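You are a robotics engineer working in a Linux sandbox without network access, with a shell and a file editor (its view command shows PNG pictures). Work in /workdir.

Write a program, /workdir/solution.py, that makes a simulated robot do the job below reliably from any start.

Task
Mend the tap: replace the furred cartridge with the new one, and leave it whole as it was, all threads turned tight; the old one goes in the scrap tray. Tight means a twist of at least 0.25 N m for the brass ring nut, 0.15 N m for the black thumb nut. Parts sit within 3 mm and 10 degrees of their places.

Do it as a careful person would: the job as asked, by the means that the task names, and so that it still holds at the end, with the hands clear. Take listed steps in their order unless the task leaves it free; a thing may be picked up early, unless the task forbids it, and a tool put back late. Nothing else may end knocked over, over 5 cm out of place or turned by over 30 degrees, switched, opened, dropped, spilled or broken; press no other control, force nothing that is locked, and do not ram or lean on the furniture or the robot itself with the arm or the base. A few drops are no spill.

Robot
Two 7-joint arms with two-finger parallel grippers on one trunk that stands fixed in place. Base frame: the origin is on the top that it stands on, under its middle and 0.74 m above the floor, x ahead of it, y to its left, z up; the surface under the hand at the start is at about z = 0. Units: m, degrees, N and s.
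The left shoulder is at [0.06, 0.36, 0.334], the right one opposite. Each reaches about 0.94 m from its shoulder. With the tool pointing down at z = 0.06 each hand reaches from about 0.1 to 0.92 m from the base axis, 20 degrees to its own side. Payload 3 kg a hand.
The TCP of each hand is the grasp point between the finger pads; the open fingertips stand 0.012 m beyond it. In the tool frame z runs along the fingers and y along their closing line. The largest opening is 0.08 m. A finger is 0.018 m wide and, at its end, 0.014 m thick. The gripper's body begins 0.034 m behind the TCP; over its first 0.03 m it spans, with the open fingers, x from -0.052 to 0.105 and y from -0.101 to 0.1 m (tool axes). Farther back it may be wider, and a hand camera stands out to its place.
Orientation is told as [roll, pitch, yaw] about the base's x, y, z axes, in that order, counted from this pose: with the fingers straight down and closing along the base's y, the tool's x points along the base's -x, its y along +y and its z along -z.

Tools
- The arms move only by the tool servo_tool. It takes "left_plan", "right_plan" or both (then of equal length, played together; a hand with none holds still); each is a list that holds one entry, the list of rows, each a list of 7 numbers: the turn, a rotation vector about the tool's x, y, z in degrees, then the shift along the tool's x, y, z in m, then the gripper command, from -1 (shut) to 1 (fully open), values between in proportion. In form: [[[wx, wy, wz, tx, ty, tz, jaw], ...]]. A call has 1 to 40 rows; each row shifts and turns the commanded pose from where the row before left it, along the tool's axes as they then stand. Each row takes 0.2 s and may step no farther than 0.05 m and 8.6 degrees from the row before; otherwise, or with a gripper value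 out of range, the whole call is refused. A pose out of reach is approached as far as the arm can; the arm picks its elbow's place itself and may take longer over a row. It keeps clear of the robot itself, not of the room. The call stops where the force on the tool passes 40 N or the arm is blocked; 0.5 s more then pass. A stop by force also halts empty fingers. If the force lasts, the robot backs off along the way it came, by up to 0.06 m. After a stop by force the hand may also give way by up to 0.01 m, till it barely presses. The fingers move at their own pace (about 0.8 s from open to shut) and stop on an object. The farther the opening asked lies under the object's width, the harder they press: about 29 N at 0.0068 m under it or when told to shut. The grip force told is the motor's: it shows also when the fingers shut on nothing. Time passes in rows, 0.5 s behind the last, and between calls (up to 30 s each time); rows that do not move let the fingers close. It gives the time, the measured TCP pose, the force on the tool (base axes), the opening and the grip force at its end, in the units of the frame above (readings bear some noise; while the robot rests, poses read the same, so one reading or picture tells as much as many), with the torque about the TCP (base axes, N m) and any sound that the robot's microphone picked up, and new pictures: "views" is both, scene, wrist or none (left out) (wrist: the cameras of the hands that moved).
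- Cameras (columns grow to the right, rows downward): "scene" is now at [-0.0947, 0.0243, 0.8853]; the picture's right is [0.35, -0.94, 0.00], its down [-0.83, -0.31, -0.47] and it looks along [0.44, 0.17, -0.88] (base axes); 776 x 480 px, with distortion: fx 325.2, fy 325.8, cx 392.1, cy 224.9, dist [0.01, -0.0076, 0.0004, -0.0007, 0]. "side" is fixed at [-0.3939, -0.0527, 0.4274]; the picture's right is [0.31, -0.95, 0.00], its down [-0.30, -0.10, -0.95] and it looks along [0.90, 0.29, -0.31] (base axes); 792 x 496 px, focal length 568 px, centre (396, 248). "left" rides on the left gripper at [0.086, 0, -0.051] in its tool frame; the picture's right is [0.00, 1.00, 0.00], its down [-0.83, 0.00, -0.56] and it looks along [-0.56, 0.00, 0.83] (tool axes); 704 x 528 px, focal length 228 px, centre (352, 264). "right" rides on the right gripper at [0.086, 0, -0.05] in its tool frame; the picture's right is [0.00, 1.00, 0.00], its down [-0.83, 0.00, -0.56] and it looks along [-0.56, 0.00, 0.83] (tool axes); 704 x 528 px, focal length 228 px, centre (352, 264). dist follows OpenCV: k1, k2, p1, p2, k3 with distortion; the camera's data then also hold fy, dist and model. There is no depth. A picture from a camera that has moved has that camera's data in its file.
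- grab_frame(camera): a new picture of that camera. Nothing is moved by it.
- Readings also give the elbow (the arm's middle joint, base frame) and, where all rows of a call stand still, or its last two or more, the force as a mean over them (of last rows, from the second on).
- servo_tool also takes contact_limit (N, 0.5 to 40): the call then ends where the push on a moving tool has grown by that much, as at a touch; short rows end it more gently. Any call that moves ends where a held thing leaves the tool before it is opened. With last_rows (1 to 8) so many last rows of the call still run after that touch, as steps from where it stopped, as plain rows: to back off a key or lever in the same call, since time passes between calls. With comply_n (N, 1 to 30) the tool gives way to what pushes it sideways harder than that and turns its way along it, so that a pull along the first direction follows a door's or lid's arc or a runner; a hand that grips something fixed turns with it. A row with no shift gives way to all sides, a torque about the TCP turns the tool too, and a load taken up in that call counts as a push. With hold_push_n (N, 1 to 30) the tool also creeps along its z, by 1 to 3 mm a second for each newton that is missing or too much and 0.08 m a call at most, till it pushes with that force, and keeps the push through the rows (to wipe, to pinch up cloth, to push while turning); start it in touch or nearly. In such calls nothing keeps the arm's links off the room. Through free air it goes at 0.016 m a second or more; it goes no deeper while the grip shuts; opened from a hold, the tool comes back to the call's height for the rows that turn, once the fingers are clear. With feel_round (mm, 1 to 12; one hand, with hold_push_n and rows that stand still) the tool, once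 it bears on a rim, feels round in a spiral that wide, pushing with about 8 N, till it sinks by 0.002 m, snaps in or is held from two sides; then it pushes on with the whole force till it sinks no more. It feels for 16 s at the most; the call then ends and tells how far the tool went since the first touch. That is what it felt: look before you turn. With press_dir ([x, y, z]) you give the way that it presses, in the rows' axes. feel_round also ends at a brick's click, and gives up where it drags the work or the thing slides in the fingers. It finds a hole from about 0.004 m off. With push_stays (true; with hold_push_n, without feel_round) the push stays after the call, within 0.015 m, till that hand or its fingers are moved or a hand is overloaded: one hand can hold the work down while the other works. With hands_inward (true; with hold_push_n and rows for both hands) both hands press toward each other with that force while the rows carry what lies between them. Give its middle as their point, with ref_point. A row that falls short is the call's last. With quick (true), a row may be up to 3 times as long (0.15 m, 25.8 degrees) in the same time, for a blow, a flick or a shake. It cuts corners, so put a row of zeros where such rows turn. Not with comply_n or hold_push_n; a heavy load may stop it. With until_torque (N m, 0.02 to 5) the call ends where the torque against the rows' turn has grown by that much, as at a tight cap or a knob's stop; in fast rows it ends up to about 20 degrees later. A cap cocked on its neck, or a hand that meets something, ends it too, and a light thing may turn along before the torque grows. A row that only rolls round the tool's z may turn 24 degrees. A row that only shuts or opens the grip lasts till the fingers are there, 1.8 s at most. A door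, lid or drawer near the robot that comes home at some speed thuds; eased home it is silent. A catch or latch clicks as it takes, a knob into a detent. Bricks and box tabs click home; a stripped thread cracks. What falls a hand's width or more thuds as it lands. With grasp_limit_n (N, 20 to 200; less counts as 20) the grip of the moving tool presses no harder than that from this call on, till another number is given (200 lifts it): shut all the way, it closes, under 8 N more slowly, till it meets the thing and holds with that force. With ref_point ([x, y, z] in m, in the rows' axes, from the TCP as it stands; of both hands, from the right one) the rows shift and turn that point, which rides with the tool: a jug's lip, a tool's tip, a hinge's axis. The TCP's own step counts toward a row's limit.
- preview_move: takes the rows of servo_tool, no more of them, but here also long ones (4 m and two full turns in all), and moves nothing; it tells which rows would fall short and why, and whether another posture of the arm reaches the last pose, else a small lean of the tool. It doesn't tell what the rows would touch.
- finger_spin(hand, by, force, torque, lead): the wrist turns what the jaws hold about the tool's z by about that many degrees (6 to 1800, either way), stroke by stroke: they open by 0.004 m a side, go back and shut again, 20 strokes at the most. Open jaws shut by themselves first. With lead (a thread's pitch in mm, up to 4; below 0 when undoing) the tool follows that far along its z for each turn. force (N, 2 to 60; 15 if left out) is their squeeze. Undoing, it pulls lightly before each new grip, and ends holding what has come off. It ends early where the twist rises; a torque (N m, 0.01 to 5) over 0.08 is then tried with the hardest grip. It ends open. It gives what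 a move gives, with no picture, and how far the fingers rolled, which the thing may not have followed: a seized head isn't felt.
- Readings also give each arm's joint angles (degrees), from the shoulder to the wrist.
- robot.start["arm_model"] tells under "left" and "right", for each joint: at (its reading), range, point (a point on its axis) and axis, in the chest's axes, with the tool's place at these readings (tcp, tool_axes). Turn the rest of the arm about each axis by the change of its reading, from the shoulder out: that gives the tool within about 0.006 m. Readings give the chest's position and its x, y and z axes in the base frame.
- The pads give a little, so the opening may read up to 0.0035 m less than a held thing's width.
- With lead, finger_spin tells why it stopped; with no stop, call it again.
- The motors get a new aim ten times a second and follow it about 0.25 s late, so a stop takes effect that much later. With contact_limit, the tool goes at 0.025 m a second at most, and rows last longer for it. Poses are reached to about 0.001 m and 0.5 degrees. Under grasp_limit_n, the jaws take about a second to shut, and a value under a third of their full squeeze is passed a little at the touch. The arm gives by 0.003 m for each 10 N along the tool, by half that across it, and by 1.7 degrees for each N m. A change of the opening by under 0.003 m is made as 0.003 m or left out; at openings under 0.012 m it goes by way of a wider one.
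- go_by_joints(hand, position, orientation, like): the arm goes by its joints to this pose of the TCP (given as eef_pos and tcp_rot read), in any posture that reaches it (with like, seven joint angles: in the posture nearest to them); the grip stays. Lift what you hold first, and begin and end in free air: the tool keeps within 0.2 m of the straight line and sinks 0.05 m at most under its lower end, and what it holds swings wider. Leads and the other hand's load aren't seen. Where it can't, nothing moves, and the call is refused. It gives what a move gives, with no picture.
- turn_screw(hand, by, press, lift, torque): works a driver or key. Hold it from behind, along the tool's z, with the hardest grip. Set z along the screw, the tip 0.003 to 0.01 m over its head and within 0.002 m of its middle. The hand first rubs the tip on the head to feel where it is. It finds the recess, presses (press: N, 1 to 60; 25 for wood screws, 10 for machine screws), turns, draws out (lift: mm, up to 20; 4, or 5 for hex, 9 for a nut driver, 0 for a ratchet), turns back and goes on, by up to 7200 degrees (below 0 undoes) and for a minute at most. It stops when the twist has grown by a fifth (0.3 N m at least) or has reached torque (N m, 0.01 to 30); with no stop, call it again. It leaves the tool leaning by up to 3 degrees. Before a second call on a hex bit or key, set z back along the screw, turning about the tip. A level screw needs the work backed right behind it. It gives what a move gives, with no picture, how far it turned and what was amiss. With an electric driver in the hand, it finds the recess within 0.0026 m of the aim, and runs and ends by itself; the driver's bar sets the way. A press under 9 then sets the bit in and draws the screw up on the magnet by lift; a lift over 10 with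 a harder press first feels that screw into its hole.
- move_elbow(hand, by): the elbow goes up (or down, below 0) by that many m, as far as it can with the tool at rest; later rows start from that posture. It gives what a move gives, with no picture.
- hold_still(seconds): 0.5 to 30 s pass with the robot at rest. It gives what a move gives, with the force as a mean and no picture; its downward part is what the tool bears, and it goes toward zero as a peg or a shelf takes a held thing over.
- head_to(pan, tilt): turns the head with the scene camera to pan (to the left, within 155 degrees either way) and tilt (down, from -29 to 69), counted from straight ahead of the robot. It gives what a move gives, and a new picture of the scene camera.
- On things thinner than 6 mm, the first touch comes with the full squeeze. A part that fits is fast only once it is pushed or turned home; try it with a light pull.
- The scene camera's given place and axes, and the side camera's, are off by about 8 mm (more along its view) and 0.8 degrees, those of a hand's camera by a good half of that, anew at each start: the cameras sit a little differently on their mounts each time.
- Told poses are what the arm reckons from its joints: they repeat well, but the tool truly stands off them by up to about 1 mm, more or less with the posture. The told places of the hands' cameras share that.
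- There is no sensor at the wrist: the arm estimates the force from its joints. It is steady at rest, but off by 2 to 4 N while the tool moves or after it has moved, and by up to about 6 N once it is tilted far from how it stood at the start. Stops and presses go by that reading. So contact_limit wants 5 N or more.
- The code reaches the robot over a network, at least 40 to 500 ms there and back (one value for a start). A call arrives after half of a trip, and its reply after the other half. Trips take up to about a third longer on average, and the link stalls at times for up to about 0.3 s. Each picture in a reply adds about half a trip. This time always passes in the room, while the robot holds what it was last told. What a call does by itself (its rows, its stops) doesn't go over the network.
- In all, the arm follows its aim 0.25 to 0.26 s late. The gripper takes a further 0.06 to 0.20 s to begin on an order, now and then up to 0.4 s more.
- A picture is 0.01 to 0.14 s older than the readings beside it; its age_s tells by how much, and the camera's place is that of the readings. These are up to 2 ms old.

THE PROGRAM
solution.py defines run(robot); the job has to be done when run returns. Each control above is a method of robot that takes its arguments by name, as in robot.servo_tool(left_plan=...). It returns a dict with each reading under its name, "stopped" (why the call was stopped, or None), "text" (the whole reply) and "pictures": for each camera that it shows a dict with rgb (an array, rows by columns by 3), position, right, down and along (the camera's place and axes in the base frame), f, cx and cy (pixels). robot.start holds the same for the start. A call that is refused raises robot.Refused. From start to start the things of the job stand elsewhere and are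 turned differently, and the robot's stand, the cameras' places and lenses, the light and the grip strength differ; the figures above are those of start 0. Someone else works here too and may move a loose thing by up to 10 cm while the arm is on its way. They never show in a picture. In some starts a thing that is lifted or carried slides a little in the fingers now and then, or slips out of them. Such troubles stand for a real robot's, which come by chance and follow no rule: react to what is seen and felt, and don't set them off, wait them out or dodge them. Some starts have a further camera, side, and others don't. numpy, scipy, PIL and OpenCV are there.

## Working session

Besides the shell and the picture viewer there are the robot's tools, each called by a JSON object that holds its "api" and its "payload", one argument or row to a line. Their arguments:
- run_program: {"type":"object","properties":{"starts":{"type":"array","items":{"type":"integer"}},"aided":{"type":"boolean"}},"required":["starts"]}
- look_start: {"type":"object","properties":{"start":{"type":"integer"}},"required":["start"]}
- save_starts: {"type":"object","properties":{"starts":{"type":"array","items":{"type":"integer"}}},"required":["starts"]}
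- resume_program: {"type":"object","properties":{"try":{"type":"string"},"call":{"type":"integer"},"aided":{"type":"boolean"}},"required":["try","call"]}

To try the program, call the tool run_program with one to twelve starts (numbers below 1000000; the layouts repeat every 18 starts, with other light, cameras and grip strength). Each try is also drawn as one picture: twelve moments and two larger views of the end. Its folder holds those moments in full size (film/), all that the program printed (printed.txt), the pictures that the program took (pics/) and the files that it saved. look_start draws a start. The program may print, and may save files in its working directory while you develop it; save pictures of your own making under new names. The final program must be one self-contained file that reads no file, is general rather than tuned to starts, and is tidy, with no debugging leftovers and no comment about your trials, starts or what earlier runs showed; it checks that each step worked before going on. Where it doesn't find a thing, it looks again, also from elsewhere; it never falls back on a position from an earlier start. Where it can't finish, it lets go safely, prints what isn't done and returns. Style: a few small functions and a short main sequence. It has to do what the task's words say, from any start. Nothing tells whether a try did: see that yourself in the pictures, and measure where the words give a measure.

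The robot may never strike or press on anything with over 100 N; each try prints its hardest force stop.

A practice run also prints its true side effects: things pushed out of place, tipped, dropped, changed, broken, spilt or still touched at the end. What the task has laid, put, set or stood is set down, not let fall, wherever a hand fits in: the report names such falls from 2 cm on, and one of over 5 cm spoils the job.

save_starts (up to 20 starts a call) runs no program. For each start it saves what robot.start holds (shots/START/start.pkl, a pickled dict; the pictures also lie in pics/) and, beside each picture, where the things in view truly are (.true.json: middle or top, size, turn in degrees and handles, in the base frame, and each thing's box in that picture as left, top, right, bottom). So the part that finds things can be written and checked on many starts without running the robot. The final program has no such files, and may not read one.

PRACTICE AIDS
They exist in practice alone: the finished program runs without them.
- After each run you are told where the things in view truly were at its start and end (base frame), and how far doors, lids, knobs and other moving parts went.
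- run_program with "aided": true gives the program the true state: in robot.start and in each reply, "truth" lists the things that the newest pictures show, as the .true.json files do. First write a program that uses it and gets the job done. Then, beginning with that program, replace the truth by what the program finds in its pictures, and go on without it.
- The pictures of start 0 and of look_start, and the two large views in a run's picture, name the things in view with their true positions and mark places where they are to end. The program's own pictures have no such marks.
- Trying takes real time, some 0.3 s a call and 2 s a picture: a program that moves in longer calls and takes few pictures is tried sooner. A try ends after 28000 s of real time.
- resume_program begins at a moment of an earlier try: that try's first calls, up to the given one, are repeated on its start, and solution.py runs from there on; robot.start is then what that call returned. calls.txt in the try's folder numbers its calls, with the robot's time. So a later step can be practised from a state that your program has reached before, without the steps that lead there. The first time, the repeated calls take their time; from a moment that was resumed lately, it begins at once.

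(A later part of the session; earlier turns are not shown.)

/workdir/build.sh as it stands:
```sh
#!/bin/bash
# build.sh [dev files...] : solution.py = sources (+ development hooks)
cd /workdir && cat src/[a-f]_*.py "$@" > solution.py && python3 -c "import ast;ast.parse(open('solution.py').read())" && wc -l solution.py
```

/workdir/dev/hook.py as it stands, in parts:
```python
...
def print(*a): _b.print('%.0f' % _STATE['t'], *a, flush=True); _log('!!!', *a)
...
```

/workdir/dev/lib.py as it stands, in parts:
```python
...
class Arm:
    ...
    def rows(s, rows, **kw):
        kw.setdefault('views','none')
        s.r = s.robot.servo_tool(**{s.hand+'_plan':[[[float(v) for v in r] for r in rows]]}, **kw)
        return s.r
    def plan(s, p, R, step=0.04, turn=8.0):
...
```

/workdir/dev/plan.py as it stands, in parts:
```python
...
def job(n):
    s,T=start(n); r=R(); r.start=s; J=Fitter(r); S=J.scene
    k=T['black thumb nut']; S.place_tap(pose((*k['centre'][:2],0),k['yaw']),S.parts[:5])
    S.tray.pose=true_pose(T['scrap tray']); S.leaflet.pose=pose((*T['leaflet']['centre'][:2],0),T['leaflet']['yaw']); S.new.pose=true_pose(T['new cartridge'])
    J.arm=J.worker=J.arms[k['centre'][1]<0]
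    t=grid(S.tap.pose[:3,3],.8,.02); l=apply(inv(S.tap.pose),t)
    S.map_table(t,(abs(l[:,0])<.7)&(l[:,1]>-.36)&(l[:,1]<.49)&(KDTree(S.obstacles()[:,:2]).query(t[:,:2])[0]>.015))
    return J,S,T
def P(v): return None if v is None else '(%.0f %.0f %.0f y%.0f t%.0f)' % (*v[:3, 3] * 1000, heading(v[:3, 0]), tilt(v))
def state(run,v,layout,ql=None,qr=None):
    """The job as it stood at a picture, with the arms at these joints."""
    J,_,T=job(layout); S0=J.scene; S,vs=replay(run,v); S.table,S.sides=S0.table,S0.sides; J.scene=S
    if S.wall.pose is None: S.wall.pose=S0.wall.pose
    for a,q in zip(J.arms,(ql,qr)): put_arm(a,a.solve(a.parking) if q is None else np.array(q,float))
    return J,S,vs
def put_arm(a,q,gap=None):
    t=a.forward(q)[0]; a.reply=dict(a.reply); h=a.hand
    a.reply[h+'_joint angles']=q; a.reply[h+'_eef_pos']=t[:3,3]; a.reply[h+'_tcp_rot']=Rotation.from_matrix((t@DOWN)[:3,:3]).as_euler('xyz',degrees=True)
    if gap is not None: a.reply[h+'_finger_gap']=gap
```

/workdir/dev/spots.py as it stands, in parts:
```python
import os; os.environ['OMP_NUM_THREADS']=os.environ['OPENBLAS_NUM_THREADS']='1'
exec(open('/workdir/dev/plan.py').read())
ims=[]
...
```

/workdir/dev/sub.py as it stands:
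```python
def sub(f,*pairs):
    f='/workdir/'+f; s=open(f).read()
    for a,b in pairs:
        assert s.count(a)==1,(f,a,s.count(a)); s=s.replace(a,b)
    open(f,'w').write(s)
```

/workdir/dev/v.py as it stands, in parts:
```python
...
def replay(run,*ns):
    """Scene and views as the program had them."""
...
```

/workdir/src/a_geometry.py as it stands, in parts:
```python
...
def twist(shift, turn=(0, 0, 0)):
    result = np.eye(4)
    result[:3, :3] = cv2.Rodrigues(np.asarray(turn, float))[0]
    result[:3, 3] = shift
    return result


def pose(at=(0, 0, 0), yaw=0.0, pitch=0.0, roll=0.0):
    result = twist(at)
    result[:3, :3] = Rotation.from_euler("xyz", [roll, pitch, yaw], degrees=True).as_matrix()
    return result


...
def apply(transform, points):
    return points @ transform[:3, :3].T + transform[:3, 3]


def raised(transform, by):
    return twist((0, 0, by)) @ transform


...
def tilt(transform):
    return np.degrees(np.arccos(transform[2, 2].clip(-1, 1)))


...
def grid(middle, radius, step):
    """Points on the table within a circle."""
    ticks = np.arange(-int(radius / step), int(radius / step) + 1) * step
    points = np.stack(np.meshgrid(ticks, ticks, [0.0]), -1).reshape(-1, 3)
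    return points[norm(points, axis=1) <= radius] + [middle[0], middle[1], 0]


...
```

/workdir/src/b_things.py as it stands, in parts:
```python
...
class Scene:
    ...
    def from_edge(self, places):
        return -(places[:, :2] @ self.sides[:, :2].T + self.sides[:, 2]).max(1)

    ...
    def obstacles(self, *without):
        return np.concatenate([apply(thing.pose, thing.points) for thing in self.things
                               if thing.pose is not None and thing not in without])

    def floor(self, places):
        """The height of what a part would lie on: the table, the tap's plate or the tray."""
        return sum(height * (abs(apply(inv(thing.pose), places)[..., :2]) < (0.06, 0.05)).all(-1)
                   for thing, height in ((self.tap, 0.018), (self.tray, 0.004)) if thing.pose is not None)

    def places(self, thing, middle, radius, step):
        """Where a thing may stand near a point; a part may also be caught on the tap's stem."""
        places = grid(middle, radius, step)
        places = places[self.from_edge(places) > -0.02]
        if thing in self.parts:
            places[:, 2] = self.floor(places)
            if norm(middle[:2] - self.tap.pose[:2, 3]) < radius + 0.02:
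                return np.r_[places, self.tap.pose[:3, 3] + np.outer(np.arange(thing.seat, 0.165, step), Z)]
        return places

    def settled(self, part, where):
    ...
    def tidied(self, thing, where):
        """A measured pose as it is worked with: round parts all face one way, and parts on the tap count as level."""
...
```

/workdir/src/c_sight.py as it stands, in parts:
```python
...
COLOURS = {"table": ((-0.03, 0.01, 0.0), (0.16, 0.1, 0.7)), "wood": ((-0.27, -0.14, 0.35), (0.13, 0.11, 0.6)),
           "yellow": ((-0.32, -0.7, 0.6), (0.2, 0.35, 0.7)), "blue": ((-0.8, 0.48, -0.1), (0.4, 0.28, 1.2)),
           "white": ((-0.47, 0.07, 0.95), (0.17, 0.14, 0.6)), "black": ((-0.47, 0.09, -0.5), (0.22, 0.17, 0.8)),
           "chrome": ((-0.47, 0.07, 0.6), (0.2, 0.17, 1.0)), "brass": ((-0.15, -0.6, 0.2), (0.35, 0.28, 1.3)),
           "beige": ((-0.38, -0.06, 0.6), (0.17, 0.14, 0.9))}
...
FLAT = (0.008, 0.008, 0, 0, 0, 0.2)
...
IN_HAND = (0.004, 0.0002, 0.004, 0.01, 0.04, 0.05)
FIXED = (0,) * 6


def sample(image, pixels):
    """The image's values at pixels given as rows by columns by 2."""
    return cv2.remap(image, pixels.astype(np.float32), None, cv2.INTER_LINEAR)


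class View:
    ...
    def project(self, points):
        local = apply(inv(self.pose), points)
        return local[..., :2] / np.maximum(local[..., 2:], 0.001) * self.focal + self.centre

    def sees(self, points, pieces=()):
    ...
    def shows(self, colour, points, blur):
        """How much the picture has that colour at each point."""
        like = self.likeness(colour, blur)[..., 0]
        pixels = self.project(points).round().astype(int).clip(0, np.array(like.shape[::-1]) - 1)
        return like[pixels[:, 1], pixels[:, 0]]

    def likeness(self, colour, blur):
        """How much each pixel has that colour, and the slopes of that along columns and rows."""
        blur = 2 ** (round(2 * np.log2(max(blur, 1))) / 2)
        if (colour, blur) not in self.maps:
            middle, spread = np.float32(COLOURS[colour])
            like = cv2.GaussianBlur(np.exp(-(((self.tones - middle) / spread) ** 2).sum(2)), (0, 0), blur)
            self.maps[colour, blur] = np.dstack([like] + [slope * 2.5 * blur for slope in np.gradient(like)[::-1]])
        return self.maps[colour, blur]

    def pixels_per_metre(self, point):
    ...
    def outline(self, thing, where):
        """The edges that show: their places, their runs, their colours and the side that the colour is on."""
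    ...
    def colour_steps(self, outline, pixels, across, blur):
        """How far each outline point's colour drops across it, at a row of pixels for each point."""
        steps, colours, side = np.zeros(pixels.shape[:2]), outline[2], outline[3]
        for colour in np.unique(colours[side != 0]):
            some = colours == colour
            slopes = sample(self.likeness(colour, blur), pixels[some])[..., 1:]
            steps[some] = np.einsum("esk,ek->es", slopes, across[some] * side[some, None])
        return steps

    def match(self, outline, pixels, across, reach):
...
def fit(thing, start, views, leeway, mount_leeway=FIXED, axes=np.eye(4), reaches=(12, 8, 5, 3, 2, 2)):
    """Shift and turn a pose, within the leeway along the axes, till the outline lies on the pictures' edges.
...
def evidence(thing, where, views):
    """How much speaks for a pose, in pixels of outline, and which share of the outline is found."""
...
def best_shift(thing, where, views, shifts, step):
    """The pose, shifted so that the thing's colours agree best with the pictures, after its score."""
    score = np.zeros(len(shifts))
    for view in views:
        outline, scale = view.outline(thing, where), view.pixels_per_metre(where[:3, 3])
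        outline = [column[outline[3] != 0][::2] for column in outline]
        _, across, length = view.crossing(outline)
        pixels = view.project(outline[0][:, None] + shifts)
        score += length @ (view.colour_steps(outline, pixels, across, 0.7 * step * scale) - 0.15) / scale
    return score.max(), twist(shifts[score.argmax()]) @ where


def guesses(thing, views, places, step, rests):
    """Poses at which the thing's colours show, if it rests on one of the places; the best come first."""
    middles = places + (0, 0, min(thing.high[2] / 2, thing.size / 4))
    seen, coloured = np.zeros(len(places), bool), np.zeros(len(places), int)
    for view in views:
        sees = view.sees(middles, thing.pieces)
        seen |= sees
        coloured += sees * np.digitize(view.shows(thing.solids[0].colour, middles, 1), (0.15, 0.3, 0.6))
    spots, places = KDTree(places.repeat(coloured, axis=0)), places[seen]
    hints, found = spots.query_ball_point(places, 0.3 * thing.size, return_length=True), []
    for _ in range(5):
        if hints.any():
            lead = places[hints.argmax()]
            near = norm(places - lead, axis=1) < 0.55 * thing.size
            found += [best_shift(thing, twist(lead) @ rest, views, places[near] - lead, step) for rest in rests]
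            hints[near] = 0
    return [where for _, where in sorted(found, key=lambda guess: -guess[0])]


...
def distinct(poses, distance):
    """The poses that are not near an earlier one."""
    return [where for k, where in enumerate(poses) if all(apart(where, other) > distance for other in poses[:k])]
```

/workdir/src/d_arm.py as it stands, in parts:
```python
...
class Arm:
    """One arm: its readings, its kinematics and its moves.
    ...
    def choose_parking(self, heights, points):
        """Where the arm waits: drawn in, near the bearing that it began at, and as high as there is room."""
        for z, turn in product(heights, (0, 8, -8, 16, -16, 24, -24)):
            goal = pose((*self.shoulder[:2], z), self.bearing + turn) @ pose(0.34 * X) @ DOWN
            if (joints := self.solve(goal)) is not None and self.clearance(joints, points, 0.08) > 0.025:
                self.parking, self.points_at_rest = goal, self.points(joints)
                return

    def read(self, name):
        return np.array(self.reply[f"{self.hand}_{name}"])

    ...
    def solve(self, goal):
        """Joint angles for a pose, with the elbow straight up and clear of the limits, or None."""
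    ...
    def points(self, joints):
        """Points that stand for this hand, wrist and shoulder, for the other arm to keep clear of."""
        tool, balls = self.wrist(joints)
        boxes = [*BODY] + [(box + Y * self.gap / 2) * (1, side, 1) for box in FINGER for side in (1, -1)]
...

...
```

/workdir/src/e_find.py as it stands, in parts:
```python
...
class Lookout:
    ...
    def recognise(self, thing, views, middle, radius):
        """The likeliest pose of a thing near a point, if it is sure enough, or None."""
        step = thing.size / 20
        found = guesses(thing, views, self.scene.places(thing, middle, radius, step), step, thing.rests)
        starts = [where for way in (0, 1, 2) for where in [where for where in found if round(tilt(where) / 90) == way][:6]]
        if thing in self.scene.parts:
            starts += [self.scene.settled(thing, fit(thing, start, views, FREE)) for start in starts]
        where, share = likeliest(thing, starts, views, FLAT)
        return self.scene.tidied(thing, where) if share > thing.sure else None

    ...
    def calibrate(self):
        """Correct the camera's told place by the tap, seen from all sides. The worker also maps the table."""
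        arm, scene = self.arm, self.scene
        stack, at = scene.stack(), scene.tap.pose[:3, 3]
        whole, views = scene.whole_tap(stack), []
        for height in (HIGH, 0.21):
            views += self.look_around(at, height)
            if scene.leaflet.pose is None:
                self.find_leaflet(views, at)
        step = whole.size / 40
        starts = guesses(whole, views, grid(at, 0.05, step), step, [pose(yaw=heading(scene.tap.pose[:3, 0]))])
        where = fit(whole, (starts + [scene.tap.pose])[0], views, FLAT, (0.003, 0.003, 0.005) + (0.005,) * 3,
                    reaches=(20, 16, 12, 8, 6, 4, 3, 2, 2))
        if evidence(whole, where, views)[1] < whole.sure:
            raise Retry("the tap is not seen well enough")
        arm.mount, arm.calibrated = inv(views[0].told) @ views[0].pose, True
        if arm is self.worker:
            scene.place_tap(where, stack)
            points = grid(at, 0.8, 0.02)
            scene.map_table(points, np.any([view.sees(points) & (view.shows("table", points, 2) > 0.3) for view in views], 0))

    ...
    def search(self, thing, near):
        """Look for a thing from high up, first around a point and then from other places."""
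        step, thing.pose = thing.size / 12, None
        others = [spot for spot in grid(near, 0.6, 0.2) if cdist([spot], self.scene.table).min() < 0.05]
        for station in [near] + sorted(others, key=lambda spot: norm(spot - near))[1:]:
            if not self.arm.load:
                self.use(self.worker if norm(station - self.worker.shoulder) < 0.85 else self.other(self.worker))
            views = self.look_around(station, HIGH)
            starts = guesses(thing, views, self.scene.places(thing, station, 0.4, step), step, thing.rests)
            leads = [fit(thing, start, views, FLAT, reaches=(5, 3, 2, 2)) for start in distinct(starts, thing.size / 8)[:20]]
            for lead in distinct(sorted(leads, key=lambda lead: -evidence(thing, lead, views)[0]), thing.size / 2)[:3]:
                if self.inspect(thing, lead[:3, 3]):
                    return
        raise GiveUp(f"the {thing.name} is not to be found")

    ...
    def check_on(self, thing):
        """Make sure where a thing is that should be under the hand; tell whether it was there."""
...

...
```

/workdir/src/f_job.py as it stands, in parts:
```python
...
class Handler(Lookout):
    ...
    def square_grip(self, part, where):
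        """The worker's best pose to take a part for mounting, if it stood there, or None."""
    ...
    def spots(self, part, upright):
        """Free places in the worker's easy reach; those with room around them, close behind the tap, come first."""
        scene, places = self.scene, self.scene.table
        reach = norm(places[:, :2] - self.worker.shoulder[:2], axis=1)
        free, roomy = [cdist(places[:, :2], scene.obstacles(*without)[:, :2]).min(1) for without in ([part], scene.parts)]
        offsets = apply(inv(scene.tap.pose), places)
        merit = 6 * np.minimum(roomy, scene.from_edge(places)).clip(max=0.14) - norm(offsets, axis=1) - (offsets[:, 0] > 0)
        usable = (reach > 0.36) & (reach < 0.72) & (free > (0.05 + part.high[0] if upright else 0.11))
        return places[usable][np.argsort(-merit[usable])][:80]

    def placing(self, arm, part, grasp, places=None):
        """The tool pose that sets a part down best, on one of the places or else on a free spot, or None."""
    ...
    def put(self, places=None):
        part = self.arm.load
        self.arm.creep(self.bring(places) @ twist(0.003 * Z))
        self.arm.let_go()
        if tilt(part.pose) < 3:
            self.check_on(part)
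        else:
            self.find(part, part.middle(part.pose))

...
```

```bash
cd /workdir && cat > /tmp/t.py <<'EOF'
import os; os.environ['OMP_NUM_THREADS']=os.environ['OPENBLAS_NUM_THREADS']='1'
exec(open('/workdir/dev/plan.py').read())
J,S,T=job(3); a=J.worker
for arm in J.arms: arm.choose_parking((0.62, 0.56, 0.5), S.obstacles()); print(P(arm.parking))
r=Arm.route
def route(s,g,p):
    t=time.time(); w=r(s,g,p); print('route',P(s.pose),P(g),w and len(w),'%.1f'%(time.time()-t),flush=True); return w
Arm.route=route
for p in S.parts[:4]:
    g=J.square_grip(p,p.pose); grasp=inv(g)@p.pose; a.load,a.grasp,p.pose=p,grasp,None
    put_arm(a,a.solve(raised(g,.06)),p.width); print(p.name,J.spots(p,True)[:12,:2].round(2).tolist(),flush=True)
    goal=J.placing(a,p,grasp); a.load=None; p.pose=S.tidied(p,goal@grasp)
EOF
timeout 40 python3 /tmp/t.py | head -30
```

```text
(265 88 620 y127 t180)
(360 -520 620 y152 t180)
black thumb nut [[0.22, -0.03], [0.2, -0.01], [0.24, -0.03], [0.26, -0.05], [0.18, -0.01], [0.2, 0.01], [0.18, 0.01], [0.22, -0.01], [0.26, -0.03], [0.28, -0.05], [0.18, 0.03], [-0.02, 0.17]]
route (318 -191 225 y-117 t180) (218 -31 105 y-90 t180) 2 0.0
mixer lever [[-0.08, 0.19], [-0.1, 0.19], [-0.1, 0.21], [-0.12, 0.19], [-0.14, 0.17], [-0.26, 0.05], [-0.12, 0.21], [-0.14, 0.19], [-0.16, 0.17], [-0.18, 0.15], [-0.26, 0.07], [-0.28, 0.05]]
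route (318 -191 203 y-45 t180) (-262 49 104 y54 t180) None 1.4
route (318 -191 203 y-45 t180) (-262 49 104 y36 t180) None 1.1
route (318 -191 203 y-45 t180) (-262 49 104 y72 t180) None 0.9
route (318 -191 203 y-45 t180) (-262 49 104 y18 t180) None 0.9
route (318 -191 203 y-45 t180) (-262 69 104 y54 t180) None 0.9
route (318 -191 203 y-45 t180) (-262 69 104 y36 t180) None 0.9
route (318 -191 203 y-45 t180) (-262 69 104 y72 t180) None 0.9
route (318 -191 203 y-45 t180) (-262 69 104 y18 t180) None 0.9
route (318 -191 203 y-45 t180) (-282 49 104 y54 t180) None 0.9
route (318 -191 203 y-45 t180) (-282 49 104 y36 t180) None 0.9
route (318 -191 203 y-45 t180) (-282 49 104 y72 t180) None 0.9
route (318 -191 203 y-45 t180) (-282 49 104 y18 t180) None 1.0
route (318 -191 203 y-45 t180) (-282 29 104 y54 t180) None 0.9
route (318 -191 203 y-45 t180) (-282 29 104 y36 t180) None 1.4
route (318 -191 203 y-45 t180) (-282 29 104 y72 t180) None 1.6
route (318 -191 203 y-45 t180) (-282 29 104 y18 t180) None 1.8
route (318 -191 203 y-45 t180) (-262 89 104 y54 t180) None 1.6
route (318 -191 203 y-45 t180) (-262 89 104 y36 t180) None 1.6
route (318 -191 203 y-45 t180) (-262 89 104 y72 t180) None 1.8
route (318 -191 203 y-45 t180) (-262 89 104 y18 t180) None 1.3
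route (318 -191 203 y-45 t180) (-282 69 104 y54 t180) None 1.8
route (318 -191 203 y-45 t180) (-282 69 104 y36 t180) None 1.8
route (318 -191 203 y-45 t180) (-282 69 104 y72 t180) None 1.7
route (318 -191 203 y-45 t180) (-282 69 104 y18 t180) None 1.4
route (318 -191 203 y-45 t180) (-302 49 104 y54 t180) None 1.4Traceback (most recent call last):
  File "/tmp/t.py", line 12, in <module>
    goal=J.placing(a,p,grasp); a.load=None; p.pose=S.tidied(p,goal@grasp)
  File "f_job", line 61, in placing
  File "/tmp/t.py", line 7, in route
    t=time.time(); w=r(s,g,p); print('route',P(s.pose),P(g),w and len(w),'%.1f'%(time.time()-t),flush=True); return w
                               ~~~~~^^^^^^^^^^^^^^^^^^^^^^^^^^^^^^^^^^^^^^^^^^^^^^^^^^^^^^^^^^^^^^^^^^^^^^^
BrokenPipeError: [Errno 32] Broken pipe
Exception ignored on flushing sys.stdout:
BrokenPipeError: [Errno 32] Broken pipe
```

```bash
cd /workdir && python3 - <<'EOF'
exec(open('dev/sub.py').read())
sub('src/f_job.py',("""        merit = 6 * np.minimum(roomy, scene.from_edge(places)).clip(max=0.14) - norm(offsets, axis=1) - (offsets[:, 0] > 0)
        usable = (reach > 0.36) & (reach < 0.72) & (free > (0.05 + part.high[0] if upright else 0.11))
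""","""        past_spout = (offsets[:, 0] / norm(offsets, axis=1).clip(0.01)).clip(0)
        merit = 6 * np.minimum(roomy, scene.from_edge(places)).clip(max=0.13) - norm(offsets, axis=1) - 0.3 * past_spout
        usable = (places[:, 0] > 0.18) & (reach > 0.36) & (reach < 0.72) & (free > (0.05 + part.high[0] if upright else 0.11))
"""),
("those with room around them, close behind the tap, come first.","those with room, near the tap and away from its spout, come first."),
("""        if tilt(part.pose) < 3:
            self.check_on(part)""","""        if tilt(part.pose) < 3 and part is not self.scene.new:
            self.check_on(part)"""))
EOF
timeout 300 python3 dev/spots.py
```

```text
0 2.4; 1 2.2; 2 2.0; 3 2.2; 4 1.4; 5 1.5; 6 1.9; 7 2.2; 8 1.5; 9 1.3; 10 1.3; 11 1.2; 12 1.4; 13 1.4; 14 1.3; 15 1.3; 16 1.4; 17 1.6; 
```

View /tmp/b.png

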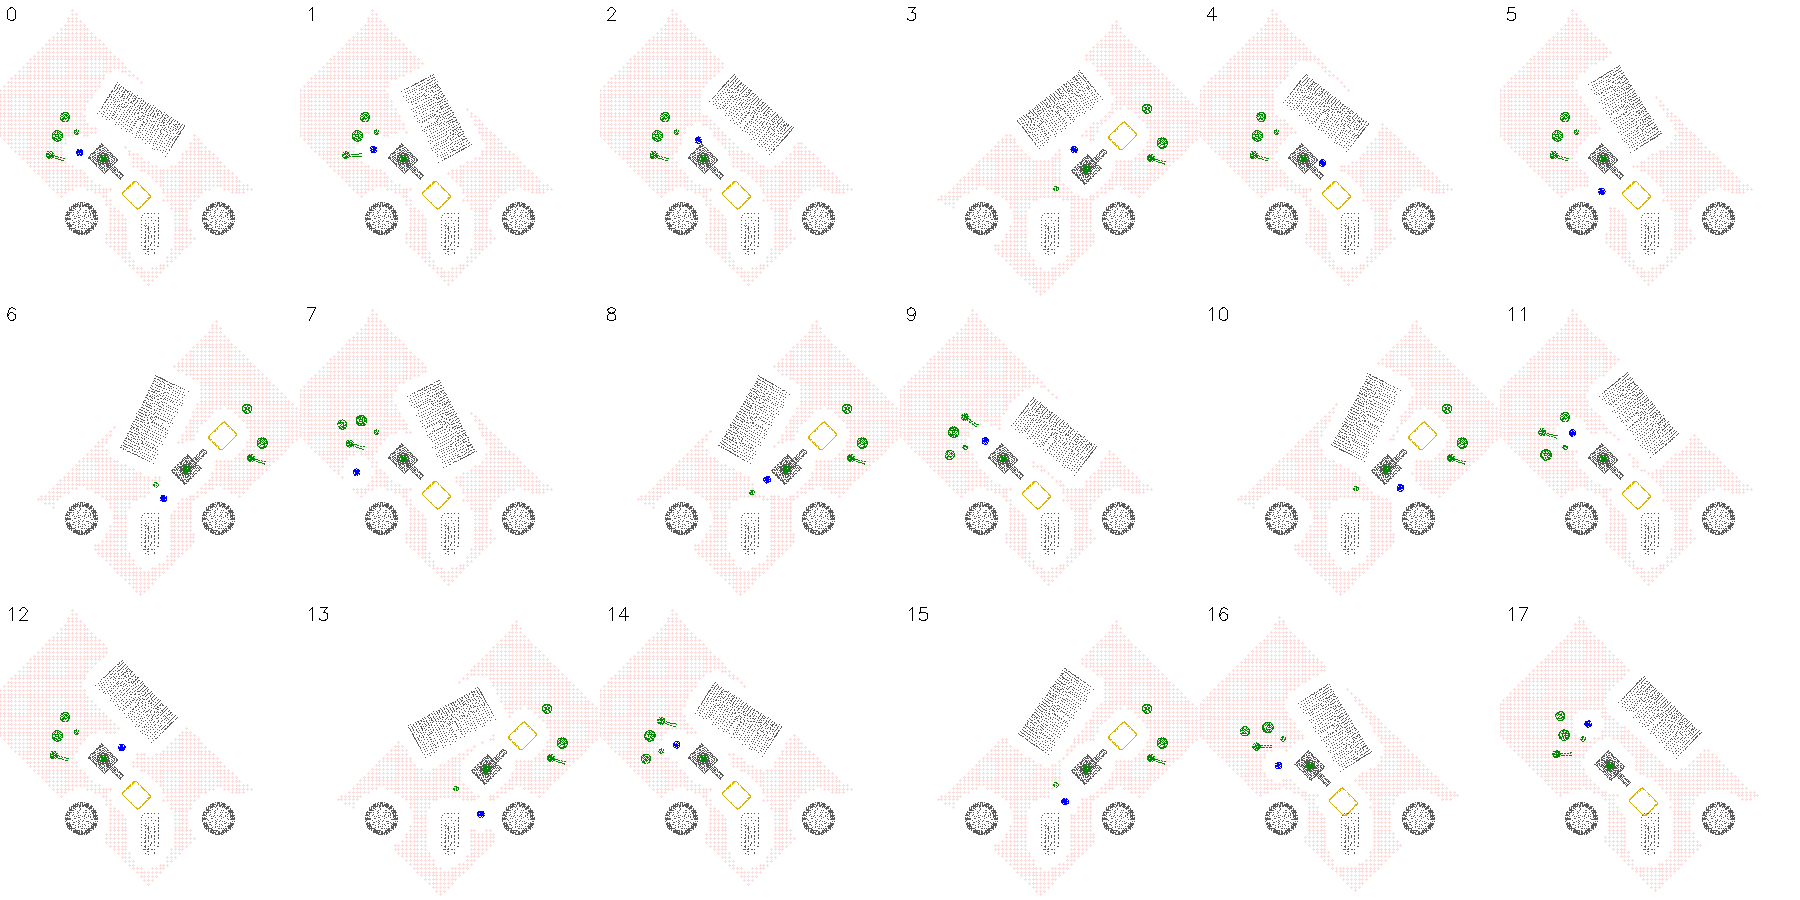

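```bash
cd /workdir && ./build.sh dev/hook.py && rm -rf /tmp/snap && mkdir /tmp/snap && (nohup python3 dev/sim.py 18 41 0.12 1 > /tmp/s1.txt 2>&1 &) ; sleep 2
```

```text
1380 solution.py
```

{"api": "run_program", "payload": {
  "starts": [120,121,122,123,124,125,126,127,128,129,130,131]
}}

```text
start 120: the program ran to its end; ended at 1186 s after 321 calls; force stops 0; side effects: none; picture: runs/019_start120/film.png
truly, at the start (base frame, m): cartridge middle [0.433, 0.15, 0.04], turned -156.0 degrees; mixer lever middle [0.353, 0.226, 0.139], turned -135.0 degrees; chrome cover middle [0.375, 0.247, 0.112], turned -135.0 degrees; black thumb nut middle [0.375, 0.247, 0.158], turned -135.0 degrees; mixer scrap top [0.184, 0.071, 0.004], turned -135.0 degrees; leaflet middle [0.676, 0.07, 0.133], turned -136.0 degrees
truly, at the end (base frame, m): cartridge middle [0.374, 0.248, 0.117], turned -135.0 degrees; mixer lever middle [0.353, 0.225, 0.139], turned -135.0 degrees; chrome cover middle [0.375, 0.247, 0.112], turned -125.0 degrees; black thumb nut middle [0.375, 0.247, 0.158], turned 25.0 degrees; furred cartridge middle [0.184, 0.072, 0.044], turned 162.0 degrees; mixer scrap top [0.184, 0.071, 0.004], turned -135.0 degrees; scrap tray middle [0.184, 0.071, 0.015], turned -135.0 degrees; leaflet middle [0.676, 0.07, 0.133], turned -136.0 degrees
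746 Trying again: the jaws did not get what they were to take.
765 Trying again: the brass ring nut is not where it was.
1179 The tap is mended.

start 121: the program ran to its end; ended at 1586 s after 395 calls; force stops 0; side effects: none; picture: runs/019_start121/film.png
truly, at the start (base frame, m): cartridge middle [0.084, -0.163, 0.04], turned 69.0 degrees; mixer lever middle [0.34, -0.212, 0.139], turned -45.0 degrees; chrome cover middle [0.318, -0.191, 0.112], turned -45.0 degrees; black thumb nut middle [0.318, -0.191, 0.158], turned -45.0 degrees; mixer scrap top [0.495, -0.382, 0.004], turned -45.0 degrees; leaflet middle [0.566, -0.01, 0.133], turned -61.0 degrees; scrap tray middle [0.495, -0.382, 0.015], turned -45.0 degrees
truly, at the end (base frame, m): cartridge middle [0.084, -0.163, 0.04], turned 69.0 degrees; mixer lever middle [0.38, -0.57, 0.011], turned -109.0 degrees; brass ring nut middle [0.318, -0.191, 0.115], turned -104.0 degrees; chrome cover middle [0.469, -0.601, 0.014], turned -108.0 degrees; black thumb nut middle [0.229, -0.042, 0.009], turned -35.0 degrees; furred cartridge middle [0.317, -0.192, 0.118], turned -45.0 degrees; mixer scrap top [0.495, -0.382, 0.004], turned -45.0 degrees; scrap tray middle [0.495, -0.382, 0.015], turned -45.0 degrees
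541 Trying again: the brass ring nut slipped.
1564 Stopped: the brass ring nut is not to be found. Not done: take off the brass ring nut, scrap the furred cartridge, fit on the new cartridge, fit on the brass ring nut, fit on the chrome cover, fit on the mixer lever, fit on the black thumb nut.

start 122: the simulator could not run this start; take another

start 123: the program ran to its end; ended at 1843 s after 439 calls; force stops 0; side effects: none; picture: runs/019_start123/film.png
truly, at the start (base frame, m): cartridge middle [0.15, -0.081, 0.04], turned 14.0 degrees; mixer lever middle [0.34, -0.212, 0.139], turned -45.0 degrees; chrome cover middle [0.318, -0.191, 0.112], turned -45.0 degrees; black thumb nut middle [0.318, -0.191, 0.158], turned -45.0 degrees; mixer scrap top [0.495, -0.382, 0.004], turned -45.0 degrees; leaflet middle [0.625, -0.032, 0.133], turned -35.0 degrees; scrap tray middle [0.495, -0.382, 0.015], turned -45.0 degrees
truly, at the end (base frame, m): cartridge middle [0.317, -0.192, 0.117], turned -45.0 degrees; mixer lever middle [0.34, -0.213, 0.139], turned -45.0 degrees; chrome cover middle [0.318, -0.191, 0.112], turned -37.0 degrees; black thumb nut middle [0.318, -0.191, 0.158], turned -54.0 degrees; furred cartridge middle [0.494, -0.381, 0.044], turned -90.0 degrees; mixer scrap top [0.495, -0.382, 0.004], turned -45.0 degrees; scrap tray middle [0.495, -0.382, 0.015], turned -45.0 degrees; leaflet middle [0.625, -0.032, 0.133], turned -35.0 degrees
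500 Trying again: the brass ring nut slipped.
1366 Trying again: the brass ring nut slipped.
1836 The tap is mended.

start 124: the program ran to its end; ended at 1117 s after 267 calls; force stops 0; side effects: none; picture: runs/019_start124/film.png
truly, at the start (base frame, m): cartridge middle [0.341, 0.376, 0.04], turned 54.0 degrees; mixer lever middle [0.318, 0.19, 0.139], turned -135.0 degrees; chrome cover middle [0.339, 0.212, 0.112], turned -135.0 degrees; black thumb nut middle [0.339, 0.212, 0.158], turned -135.0 degrees; mixer scrap top [0.148, 0.035, 0.004], turned -135.0 degrees; leaflet middle [0.539, 0.08, 0.133], turned -148.0 degrees
truly, at the end (base frame, m): cartridge middle [0.339, 0.213, 0.117], turned -135.0 degrees; mixer lever middle [0.318, 0.19, 0.139], turned -135.0 degrees; chrome cover middle [0.339, 0.212, 0.113], turned -145.0 degrees; black thumb nut middle [0.339, 0.212, 0.158], turned 31.0 degrees; furred cartridge middle [0.149, 0.036, 0.044], turned 90.0 degrees; mixer scrap top [0.149, 0.035, 0.004], turned -135.0 degrees; leaflet middle [0.539, 0.08, 0.133], turned -148.0 degrees; scrap tray middle [0.149, 0.035, 0.015], turned -135.0 degrees
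1111 The tap is mended.

start 125: the simulator could not run this start; take another

start 126: the simulator could not run this start; take another

start 127: the simulator could not run this start; take another

start 128: the simulator could not run this start; take another

start 129: the simulator could not run this start; take another

start 130: the simulator could not run this start; take another

start 131: the program did not end by itself; ended at 41 s after 13 calls; force stops 0; side effects: none; picture: runs/019_start131/film.png
truly, at the start (base frame, m): cartridge middle [0.202, 0.253, 0.04], turned -47.0 degrees; mixer lever middle [0.353, 0.226, 0.139], turned -135.0 degrees; chrome cover middle [0.375, 0.247, 0.112], turned -135.0 degrees; black thumb nut middle [0.375, 0.247, 0.158], turned -135.0 degrees; mixer scrap top [0.184, 0.071, 0.004], turned -135.0 degrees; leaflet middle [0.637, 0.13, 0.133], turned -148.0 degrees
truly, at the end (base frame, m): cartridge middle [0.202, 0.253, 0.04], turned -47.0 degrees; mixer lever middle [0.353, 0.226, 0.139], turned -135.0 degrees; chrome cover middle [0.375, 0.247, 0.112], turned -135.0 degrees; black thumb nut middle [0.375, 0.247, 0.158], turned -135.0 degrees; mixer scrap top [0.184, 0.071, 0.004], turned -135.0 degrees; scrap tray middle [0.184, 0.071, 0.015], turned -135.0 degrees; leaflet middle [0.637, 0.13, 0.133], turned -148.0 degrees
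```

```bash
cd /workdir; free -m; cat /sys/fs/cgroup/memory.max /sys/fs/cgroup/memory.peak 2>/dev/null; cat /sys/fs/cgroup/memory.events 2>/dev/null; df -h /workdir /tmp | cat; ls runs | grep 019; for n in 122 125 131; do echo == $n; ls runs/019_start$n 2>/dev/null | head -5; tail -3 runs/019_start$n/printed.txt; tail -3 runs/019_start$n/log.txt; done 2>&1 | cut -c1-200; cut -c1-160 /tmp/s1.txt; ps aux --sort=-rss | head -4 | cut -c1-150
```

```text
               total        used        free      shared  buff/cache   available
Mem:            3984         352        3498          13         361        3631
Swap:              0           0           0
Filesystem      Size  Used Avail Use% Mounted on
/dev/vda        252G  3.7G   78G   5% /
/dev/vda        252G  3.7G   78G   5% /
019_start120
019_start121
019_start122
019_start123
019_start124
019_start125
019_start126
019_start127
019_start128
019_start129
019_start130
019_start131
== 122
log.txt
pics
printed.txt
solution.py
v001.json
   24    look v002
   28    . l joints (380.5 261.7 340.4 y-7 t0) gap 80.0 F [1.4, -1.2, 1.2] q [17, -39, 0, 154, 0, 66, -170] like [17, -39, 0, 154, 0, 66, -170]  
   28    look v003
== 125
log.txt
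pics
printed.txt
solution.py
v001.json
   36    look v005
   41    . l joints (333.9 201.5 209.7 y-130 t0) gap 80.0 F [0.5, 0.9, -0.2] q [31, -30, -1, 169, -1, 42, 80] like [30, -30, 0, 169, 0, 42, 80]  
   41    look v006
== 131
calls.txt
film
film.png
log.txt
pics
   36    look v005
   41    . l joints (355.9 236.3 210.0 y-123 t0) gap 80.0 F [1.9, 1.8, 0.1] q [21, -30, 2, 168, 1, 41, 79] like [23, -29, 0, 168, 0, 42, 80]  
   41    look v006
18 FAILED ['black thumb nut', 'loose'] t 376 cpu 151 events 3 
    210 SIM moved black thumb nut (-106 -1 0 y27 t0) 
    343 SIM slip mixer lever (375 247 151 y-135 t0) -> (0 0 129 y-0 t0) 
    346 Trying again: the mixer lever slipped. 
    346 SIM TOUCH left (375 247 165 y-135 t180) 0.0 
    369 Stopped: no hand can get at the mixer lever. Not done: fit on the mixer lever, fit on the black thumb nut.
19 OK t 501 cpu 154 events 3
20 FAILED ['black thumb nut', 'loose'] t 585 cpu 125 events 1 
    360 SIM slip black thumb nut (497 355 113 y-132 t0) -> (-158 -21 12 y8 t90) 
    360 Trying again: the black thumb nut slipped. 
    578 Stopped: the black thumb nut can't be stood upright. Not done: fit on the black thumb nut.
21 FAILED ['black thumb nut', 'loose'] t 506 cpu 114 events 3 
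    390 Trying again: the black thumb nut is not where it was. 
    397 SIM moved black thumb nut (-208 49 0 y45 t0) 
    403 Trying again: the jaws did not get what they were to take. 
    435 Trying again: the black thumb nut is not where it was. 
    452 SIM slip black thumb nut (311 -157 174 y-30 t0) -> (-42 24 35 y45 t180) 
    454 Trying again: the black thumb nut slipped. 
    501 Stopped: no hand can get at the black thumb nut. Not done: fit on the black thumb nut.
22 OK t 509 cpu 122 events 3
23 OK t 508 cpu 118 events 2
24 OK t 889 cpu 415 events 4 
    226 Trying again: the furred cartridge slipped. 
    319 SIM slip brass ring nut (318 -191 138 y-36 t0) -> (0 -0 107 y9 t0) 
    322 Trying again: the brass ring nut slipped. 
    322 SIM TOUCH right (318 -191 157 y153 t180) 0.0 
    534 SIM slip brass ring nut (318 -191 118 y-45 t0) -> (0 -0 107 y0 t0) 
    538 Trying again: the brass ring nut slipped. 
    883 The tap is mended.
25 OK t 464 cpu 104 events 1
26 OK t 467 cpu 95 events 1
27 OK t 428 cpu 88 events 1
28 OK t 531 cpu 134 events 4
29 OK t 587 cpu 203 events 1
30 OK t 488 cpu 97 events 1
31 FAILED ['black thumb nut', 'mixer lever', 'new cartridge', 'loose', 'scrap'] t 202 cpu 124 events 1 
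    112 SIM slip mixer lever (370 -262 166 y-61 t0) -> (69 17 18 y154 t0) 
    113 Trying again: the mixer lever slipped. 
    195 Trying again: there was no room to take the mixer lever. 
    198 Stopped: no hand can get at the mixer lever. Not done: take off the mixer lever, take off the chrome cover, take off the brass
32 OK t 394 cpu 69 events 0
33 OK t 481 cpu 120 events 1
34 OK t 441 cpu 89 events 0
35 FAILED ['black thumb nut', 'mixer lever', 'chrome cover', 'new cartridge', 'loose', 'scrap'] t 330 cpu 420 events 1 
    143 Trying again: the chrome cover slipped. 
    194 Trying again: there was no room to take the chrome cover. 
    227 Trying again: there was no room to take the chrome cover. 
    260 Trying again: there was no room to take the chrome cover. 
    291 Trying again: there was no room to take the chrome cover. 
    323 Trying again: there was no room to take the chrome cover. 
    326 Stopped: no hand can get at the chrome cover. Not done: take off the chrome cover, take off the brass ring nut, scrap the furr
36 OK t 398 cpu 59 events 0
37 FAILED ['black thumb nut', 'mixer lever', 'new cartridge', 'loose', 'scrap'] t 237 cpu 129 events 3 
    113 SIM slip mixer lever (395 550 161 y-90 t0) -> (-228 -136 21 y147 t180) 
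    116 Trying again: the mixer lever slipped. 
    213 Stopped: there is no place for the mixer lever. Not done: take off the mixer lever, take off the chrome cover, take off the br 
    213 SIM TOUCH right (300 136 103 y180 t90) -0.0002015108946893246 
    231 SIM moved black thumb nut (-154 24 0 y9 t0)
38 OK t 413 cpu 86 events 1
39 OK t 486 cpu 85 events 2
40 FAILED ['black thumb nut', 'mixer lever', 'chrome cover', 'new cartridge', 'loose', 'scrap'] t 267 cpu 298 events 1 
    143 SIM slip chrome cover (375 247 190 y-135 t0) -> (37 -112 28 y67 t90) 
    144 Trying again: the chrome cover slipped. 
    194 Trying again: there was no room to take the chrome cover. 
    226 Trying again: there was no room to take the chrome cover. 
    260 Trying again: there was no room to take the chrome cover. 
    263 Stopped: no hand can get at the chrome cover. Not done: take off the chrome cover, take off the brass ring nut, scrap the furr
41 OK t 433 cpu 71 events 0
USER       PID %CPU %MEM    VSZ   RSS TTY      STAT START   TIME COMMAND
root         1  0.3  0.3  66072 13908 ?        S<Ll Jan02   2:37 /process_api --firecracker-init --addr 0.0.0.0:2024 --max-ws-buffer-size 32768 --bloc
agent     2043  0.0  0.1   7112  4208 ?        R    09:56   0:00 ps aux --sort=-rss
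```

```bash
cd /workdir && grep -v '^ *[0-9]* *\. \|look v' runs/019_start121/log.txt | awk '$1>480' | cut -c1-170 | head -24; grep -v 'look v' runs/019_start121/log.txt | awk '$1>480 && $1<560' | cut -c1-220
```

```text
  541  !!! Trying again: the brass ring nut slipped.
  541  recover
  546   search brass ring nut [319, -192, 196]
  558    inspect brass ring nut [500, -317, 24]
  577     = recognise brass ring nut None share 0.27  cpu 14.2
  577    inspect brass ring nut [445, -367, 28]
  610     = recognise brass ring nut None share 0.24  cpu 12.0
  610    inspect brass ring nut [507, -430, 28]
  638     = recognise brass ring nut None share 0.18  cpu 9.6
  660    inspect brass ring nut [557, -372, 24]
  684     = recognise brass ring nut None share 0.27  cpu 11.2
  684    inspect brass ring nut [436, -356, 24]
  711     = recognise brass ring nut None share 0.13  cpu 10.5
  711    inspect brass ring nut [503, -319, 24]
  734     = recognise brass ring nut None share 0.26  cpu 10.9
  761    inspect brass ring nut [436, -392, 24]
  786     = recognise brass ring nut None share 0.15  cpu 11.5
  786    inspect brass ring nut [393, -211, 24]
  811     = recognise brass ring nut None share 0.19  cpu 7.0
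  811    inspect brass ring nut [472, -319, 24]
  830     = recognise brass ring nut None share 0.30  cpu 10.4
  854    inspect brass ring nut [523, -332, 24]
  874     = recognise brass ring nut None share 0.23  cpu 12.2
  874    inspect brass ring nut [490, -334, 4]
  509      . r spin (318.4 -190.9 125.6 y-45 t0) gap 73.1 F [-0.4, 0.3, 0.0] q [40, -14, -8, 172, -5, 22, -99]   ['fingers rolled: -360.0']
  511      . r rows (318.4 -190.9 125.6 y-45 t0) gap 60.2 F [-0.5, 0.1, -0.1] q [40, -14, -8, 172, -5, 22, -99]   
  512      . r rows (318.4 -190.9 125.6 y-45 t0) gap 60.2 F [-0.6, 0.2, -0.1] q [40, -14, -8, 172, -5, 22, -99]   
  512      . r rows (317.9 -190.8 124.6 y-45 t0) gap 60.2 F [0.2, -0.4, -0.9] q [39, -14, -8, 173, -5, 21, -98]   
  514      . r rows (318.9 -191.3 125.7 y-45 t0) gap 60.2 F [-0.7, -1.1, -0.8] q [39, -14, -7, 172, -6, 22, -98]   
  514      . r rows (319.0 -191.2 125.7 y-45 t0) gap 60.2 F [-0.9, -0.5, -1.5] q [40, -14, -8, 172, -5, 22, -99]   
  538      . r spin (318.6 -191.7 130.9 y75 t0) gap 48.2 F [0.3, 0.7, -2.0] q [67, -19, -43, 171, -30, 26, -203]  it has come off its thread and is still held ['fingers rolled: -300.0']
  541     . r rows (318.8 -192.4 196.1 y75 t0) gap 5.4 F [-0.3, -0.2, -1.7] q [70, -39, -46, 169, -38, 47, -196]  stopped in row 9 (right hand): the held thing left the tool; the commanded pose is now the 
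  541  !!! Trying again: the brass ring nut slipped.
  541  recover
  544   . r rows (318.7 -192.5 196.0 y75 t0) gap 0.0 F [-0.3, -0.2, -1.9] q [71, -39, -46, 169, -38, 47, -196]   
  545   . r rows (318.8 -192.5 196.1 y75 t0) gap 22.1 F [-0.2, -0.2, -1.9] q [71, -39, -46, 169, -38, 47, -196]   
  546   . r rows (318.4 -192.7 231.7 y75 t0) gap 22.1 F [0.3, -0.1, -0.8] q [70, -45, -42, 167, -35, 55, -196]   
  546   search brass ring nut [319, -192, 196]
  549    . r joints (318.4 -192.6 339.8 y23 t0) gap 22.1 F [-0.8, -1.3, -2.3] q [32, -45, 1, 157, 1, 68, -170] like [33, -45, 0, 157, 0, 68, -170]  
  553    . r joints (318.7 -192.7 339.5 y-102 t0) gap 22.1 F [0.3, -0.2, -0.7] q [33, -45, 0, 158, 0, 68, -45] like [33, -45, 0, 157, 0, 68, -45]  
  558    . r joints (319.0 -192.7 340.7 y133 t0) gap 22.1 F [-1.2, -0.2, -2.6] q [33, -45, 0, 157, 0, 68, 80] like [33, -45, 0, 157, 0, 68, 80]  
  558    inspect brass ring nut [500, -317, 24]
```

```bash
cd /workdir && python3 - <<'EOF'
exec(open('dev/sub.py').read())
sub('src/c_sight.py',
('''        like = self.likeness(colour, blur)[..., 0]
        pixels = self.project(points).round().astype(int).clip(0, np.array(like.shape[::-1]) - 1)
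        return like[pixels[:, 1], pixels[:, 0]]

    def likeness(self, colour, blur):
        """How much each pixel has that colour, and the slopes of that along columns and rows."""
        blur = 2 ** (round(2 * np.log2(max(blur, 1))) / 2)
        if (colour, blur) not in self.maps:
            middle, spread = np.float32(COLOURS[colour])
            like = cv2.GaussianBlur(np.exp(-(((self.tones - middle) / spread) ** 2).sum(2)), (0, 0), blur)
            self.maps[colour, blur] = np.dstack([like] + [slope * 2.5 * blur for slope in np.gradient(like)[::-1]])
        return self.maps[colour, blur]
''','''        like = self.likeness(colour, blur)
        pixels = self.project(points).round().astype(int).clip(0, np.array(like.shape[::-1]) - 1)
        return like[pixels[:, 1], pixels[:, 0]] / FULL

    def likeness(self, colour, blur):
        """How much each pixel has that colour, from 0 to FULL."""
        if (colour, blur) not in self.maps:
            middle, spread = np.float32(COLOURS[colour])
            like = np.exp(-(((self.tones - middle) / spread) ** 2).sum(2))
            self.maps[colour, blur] = np.int16(FULL * cv2.GaussianBlur(like, (0, 0), blur))
        return self.maps[colour, blur]
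'''),
('''        steps, colours, side = np.zeros(pixels.shape[:2]), outline[2], outline[3]
        for colour in np.unique(colours[side != 0]):
            some = colours == colour
            slopes = sample(self.likeness(colour, blur), pixels[some])[..., 1:]
            steps[some] = np.einsum("esk,ek->es", slopes, across[some] * side[some, None])
        return steps
''','''        steps, colours, side = np.zeros(pixels.shape[:2], np.float32), outline[2], outline[3]
        blur = 2 ** (round(2 * np.log2(max(blur, 1))) / 2)
        for colour in np.unique(colours[side != 0]):
            some, like = colours == colour, self.likeness(colour, blur)
            inward = np.float32(across * side[:, None])[some, None]
            steps[some] = sample(like, pixels[some] + inward) - sample(like, pixels[some] - inward)
        return steps * np.float32(1.25 * blur / FULL)
'''),
('''FIXED = (0,) * 6
''','''FIXED = (0,) * 6
FULL = 30000
'''),
('''cv2.remap(image, pixels.astype(np.float32), None, cv2.INTER_LINEAR)''','''cv2.remap(image, np.asarray(pixels, np.float32), None, cv2.INTER_LINEAR, borderMode=cv2.BORDER_REPLICATE)'''),
('''        local = apply(inv(self.pose), points)
        return local[..., :2] / np.maximum(local[..., 2:], 0.001) * self.focal + self.centre
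''','''        to_camera, focal, centre = (array.astype(points.dtype) for array in (inv(self.pose), self.focal, self.centre))
        local = apply(to_camera, points)
        return local[..., :2] / np.maximum(local[..., 2:], 0.001) * focal + centre
'''),
('''view.project(outline[0][:, None] + shifts)''','''view.project(np.float32(outline[0][:, None]) + np.float32(shifts))'''),
('''def guesses(thing, views, places, step, rests):
    """Poses at which the thing's colours show, if it rests on one of the places; the best come first."""
''','''def guesses(thing, views, regions, step, rests):
    """Poses at which the thing's colours show, if it rests on a place in one of the regions; the best come first."""
    found = [best_shift(thing, twist(lead) @ rest, views, near - lead, step)
             for places in regions for lead, near in patches(thing, views, places) for rest in rests]
    return [where for _, where in sorted(found, key=lambda guess: -guess[0])]


def patches(thing, views, places):
    """The few places with most of the thing's main colour around them, each with its neighbours."""
'''),
('''    hints, found = spots.query_ball_point(places, 0.3 * thing.size, return_length=True), []
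    for _ in range(5):
        if hints.any():
            lead = places[hints.argmax()]
            near = norm(places - lead, axis=1) < 0.55 * thing.size
            found += [best_shift(thing, twist(lead) @ rest, views, places[near] - lead, step) for rest in rests]
            hints[near] = 0
    return [where for _, where in sorted(found, key=lambda guess: -guess[0])]
''','''    hints = spots.query_ball_point(places, 0.3 * thing.size, return_length=True)
    for _ in range(5):
        if hints.any():
            lead = places[hints.argmax()]
            near = norm(places - lead, axis=1) < 0.55 * thing.size
            hints[near] = 0
            yield lead, places[near]
'''))
sub('src/b_things.py',
('''    def places(self, thing, middle, radius, step):
        """Where a thing may stand near a point; a part may also be caught on the tap's stem."""
        places = grid(middle, radius, step)
        places = places[self.from_edge(places) > -0.02]
        if thing in self.parts:
            places[:, 2] = self.floor(places)
            if norm(middle[:2] - self.tap.pose[:2, 3]) < radius + 0.02:
                return np.r_[places, self.tap.pose[:3, 3] + np.outer(np.arange(thing.seat, 0.165, step), Z)]
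        return places
''','''    def regions(self, thing, middle, radius, step):
        """Where a thing may stand near a point. For a part: on the table, in or by the tray, and on the tap's stem."""
        places = grid(middle, radius, step)
        places = places[self.from_edge(places) > -0.02]
        if thing not in self.parts:
            return [places]
        places[:, 2] = self.floor(places)
        by_tray = (abs(apply(inv(self.tray.pose), places)[:, :2]) < self.tray.high[:2] + 0.01).all(1)
        stem = self.tap.pose[:3, 3] + np.outer(np.arange(thing.seat, 0.165, step), Z)
        return [places[~by_tray], places[by_tray], stem[norm(stem[:, :2] - middle[:2], axis=1) < radius + 0.02]]
'''))
sub('src/e_find.py',
("self.scene.places(thing, middle, radius, step)","self.scene.regions(thing, middle, radius, step)"),
("self.scene.places(thing, station, 0.4, step)","self.scene.regions(thing, station, 0.4, step)"),
("grid(at, 0.05, step), step,","[grid(at, 0.05, step)], step,"))
sub('src/f_job.py',
("cdist(places[:, :2], scene.obstacles(*without)[:, :2]).min(1) for","KDTree(scene.obstacles(*without)[:, :2]).query(places[:, :2])[0] for"))
EOF
python3 /tmp/mem.py | cut -c1-230; cat > /tmp/t.py <<'EOF'
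exec(open('/workdir/dev/plan.py').read())
import re
L=open('/workdir/runs/019_start121/log.txt').read(); ns=[int(x) for x in re.findall(r'look v(\d+)',L[L.index('search brass'):])[:3]]
J,S,vs=state('019_start121',ns[0],13); S,views=replay('019_start121',*ns); S.sides=J.scene.sides; thing=S.ring; step=thing.size/12; t=time.time()
starts = guesses(thing, views, S.regions(thing, np.array([.319,-.192,.196]), 0.4, step), step, thing.rests)
leads = [fit(thing, start, views, FLAT, reaches=(5, 3, 2, 2)) for start in distinct(starts, thing.size / 8)[:20]]
print([P(s) for s in distinct(starts, thing.size / 8)[:6]])
for l in distinct(sorted(leads, key=lambda lead: -evidence(thing, lead, views)[0]), thing.size / 2)[:4]: print(P(l),evidence(thing,l,views))
print(time.time()-t)
EOF
python3 /tmp/t.py
```

```text
after import 80
{'__init__': (13, 88), 'best_shift': (20, 104), 'fit': (50, 115), 'evidence': (14, 146), 'route': (1, 87), 'grab_frame': (99, 87), 'map_table': (0, 151), 'spots': (0, 8)} 306 [('tap', 1670, 2992), ('scrap tray', 689, 604), ('leafl
['(548 -392 28 y141 t90)', '(536 -380 28 y-56 t90)', '(489 -392 28 y-104 t90)', '(319 -191 149 y0 t0)', '(319 -191 166 y180 t180)', '(554 -380 28 y-163 t90)']
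(273 -216 24 y53 t90) (np.float64(-5.284779062935797), np.float64(0.2848538485446177))
(555 -369 24 y-140 t90) (np.float64(-7.735988269935945), np.float64(0.29100103433123936))
(472 -319 24 y-53 t90) (np.float64(-18.21435509903364), np.float64(0.2810403114858431))
(339 -142 24 y-131 t90) (np.float64(-24.17209615100242), np.float64(0.25097881032757424))
5.85287618637085
```

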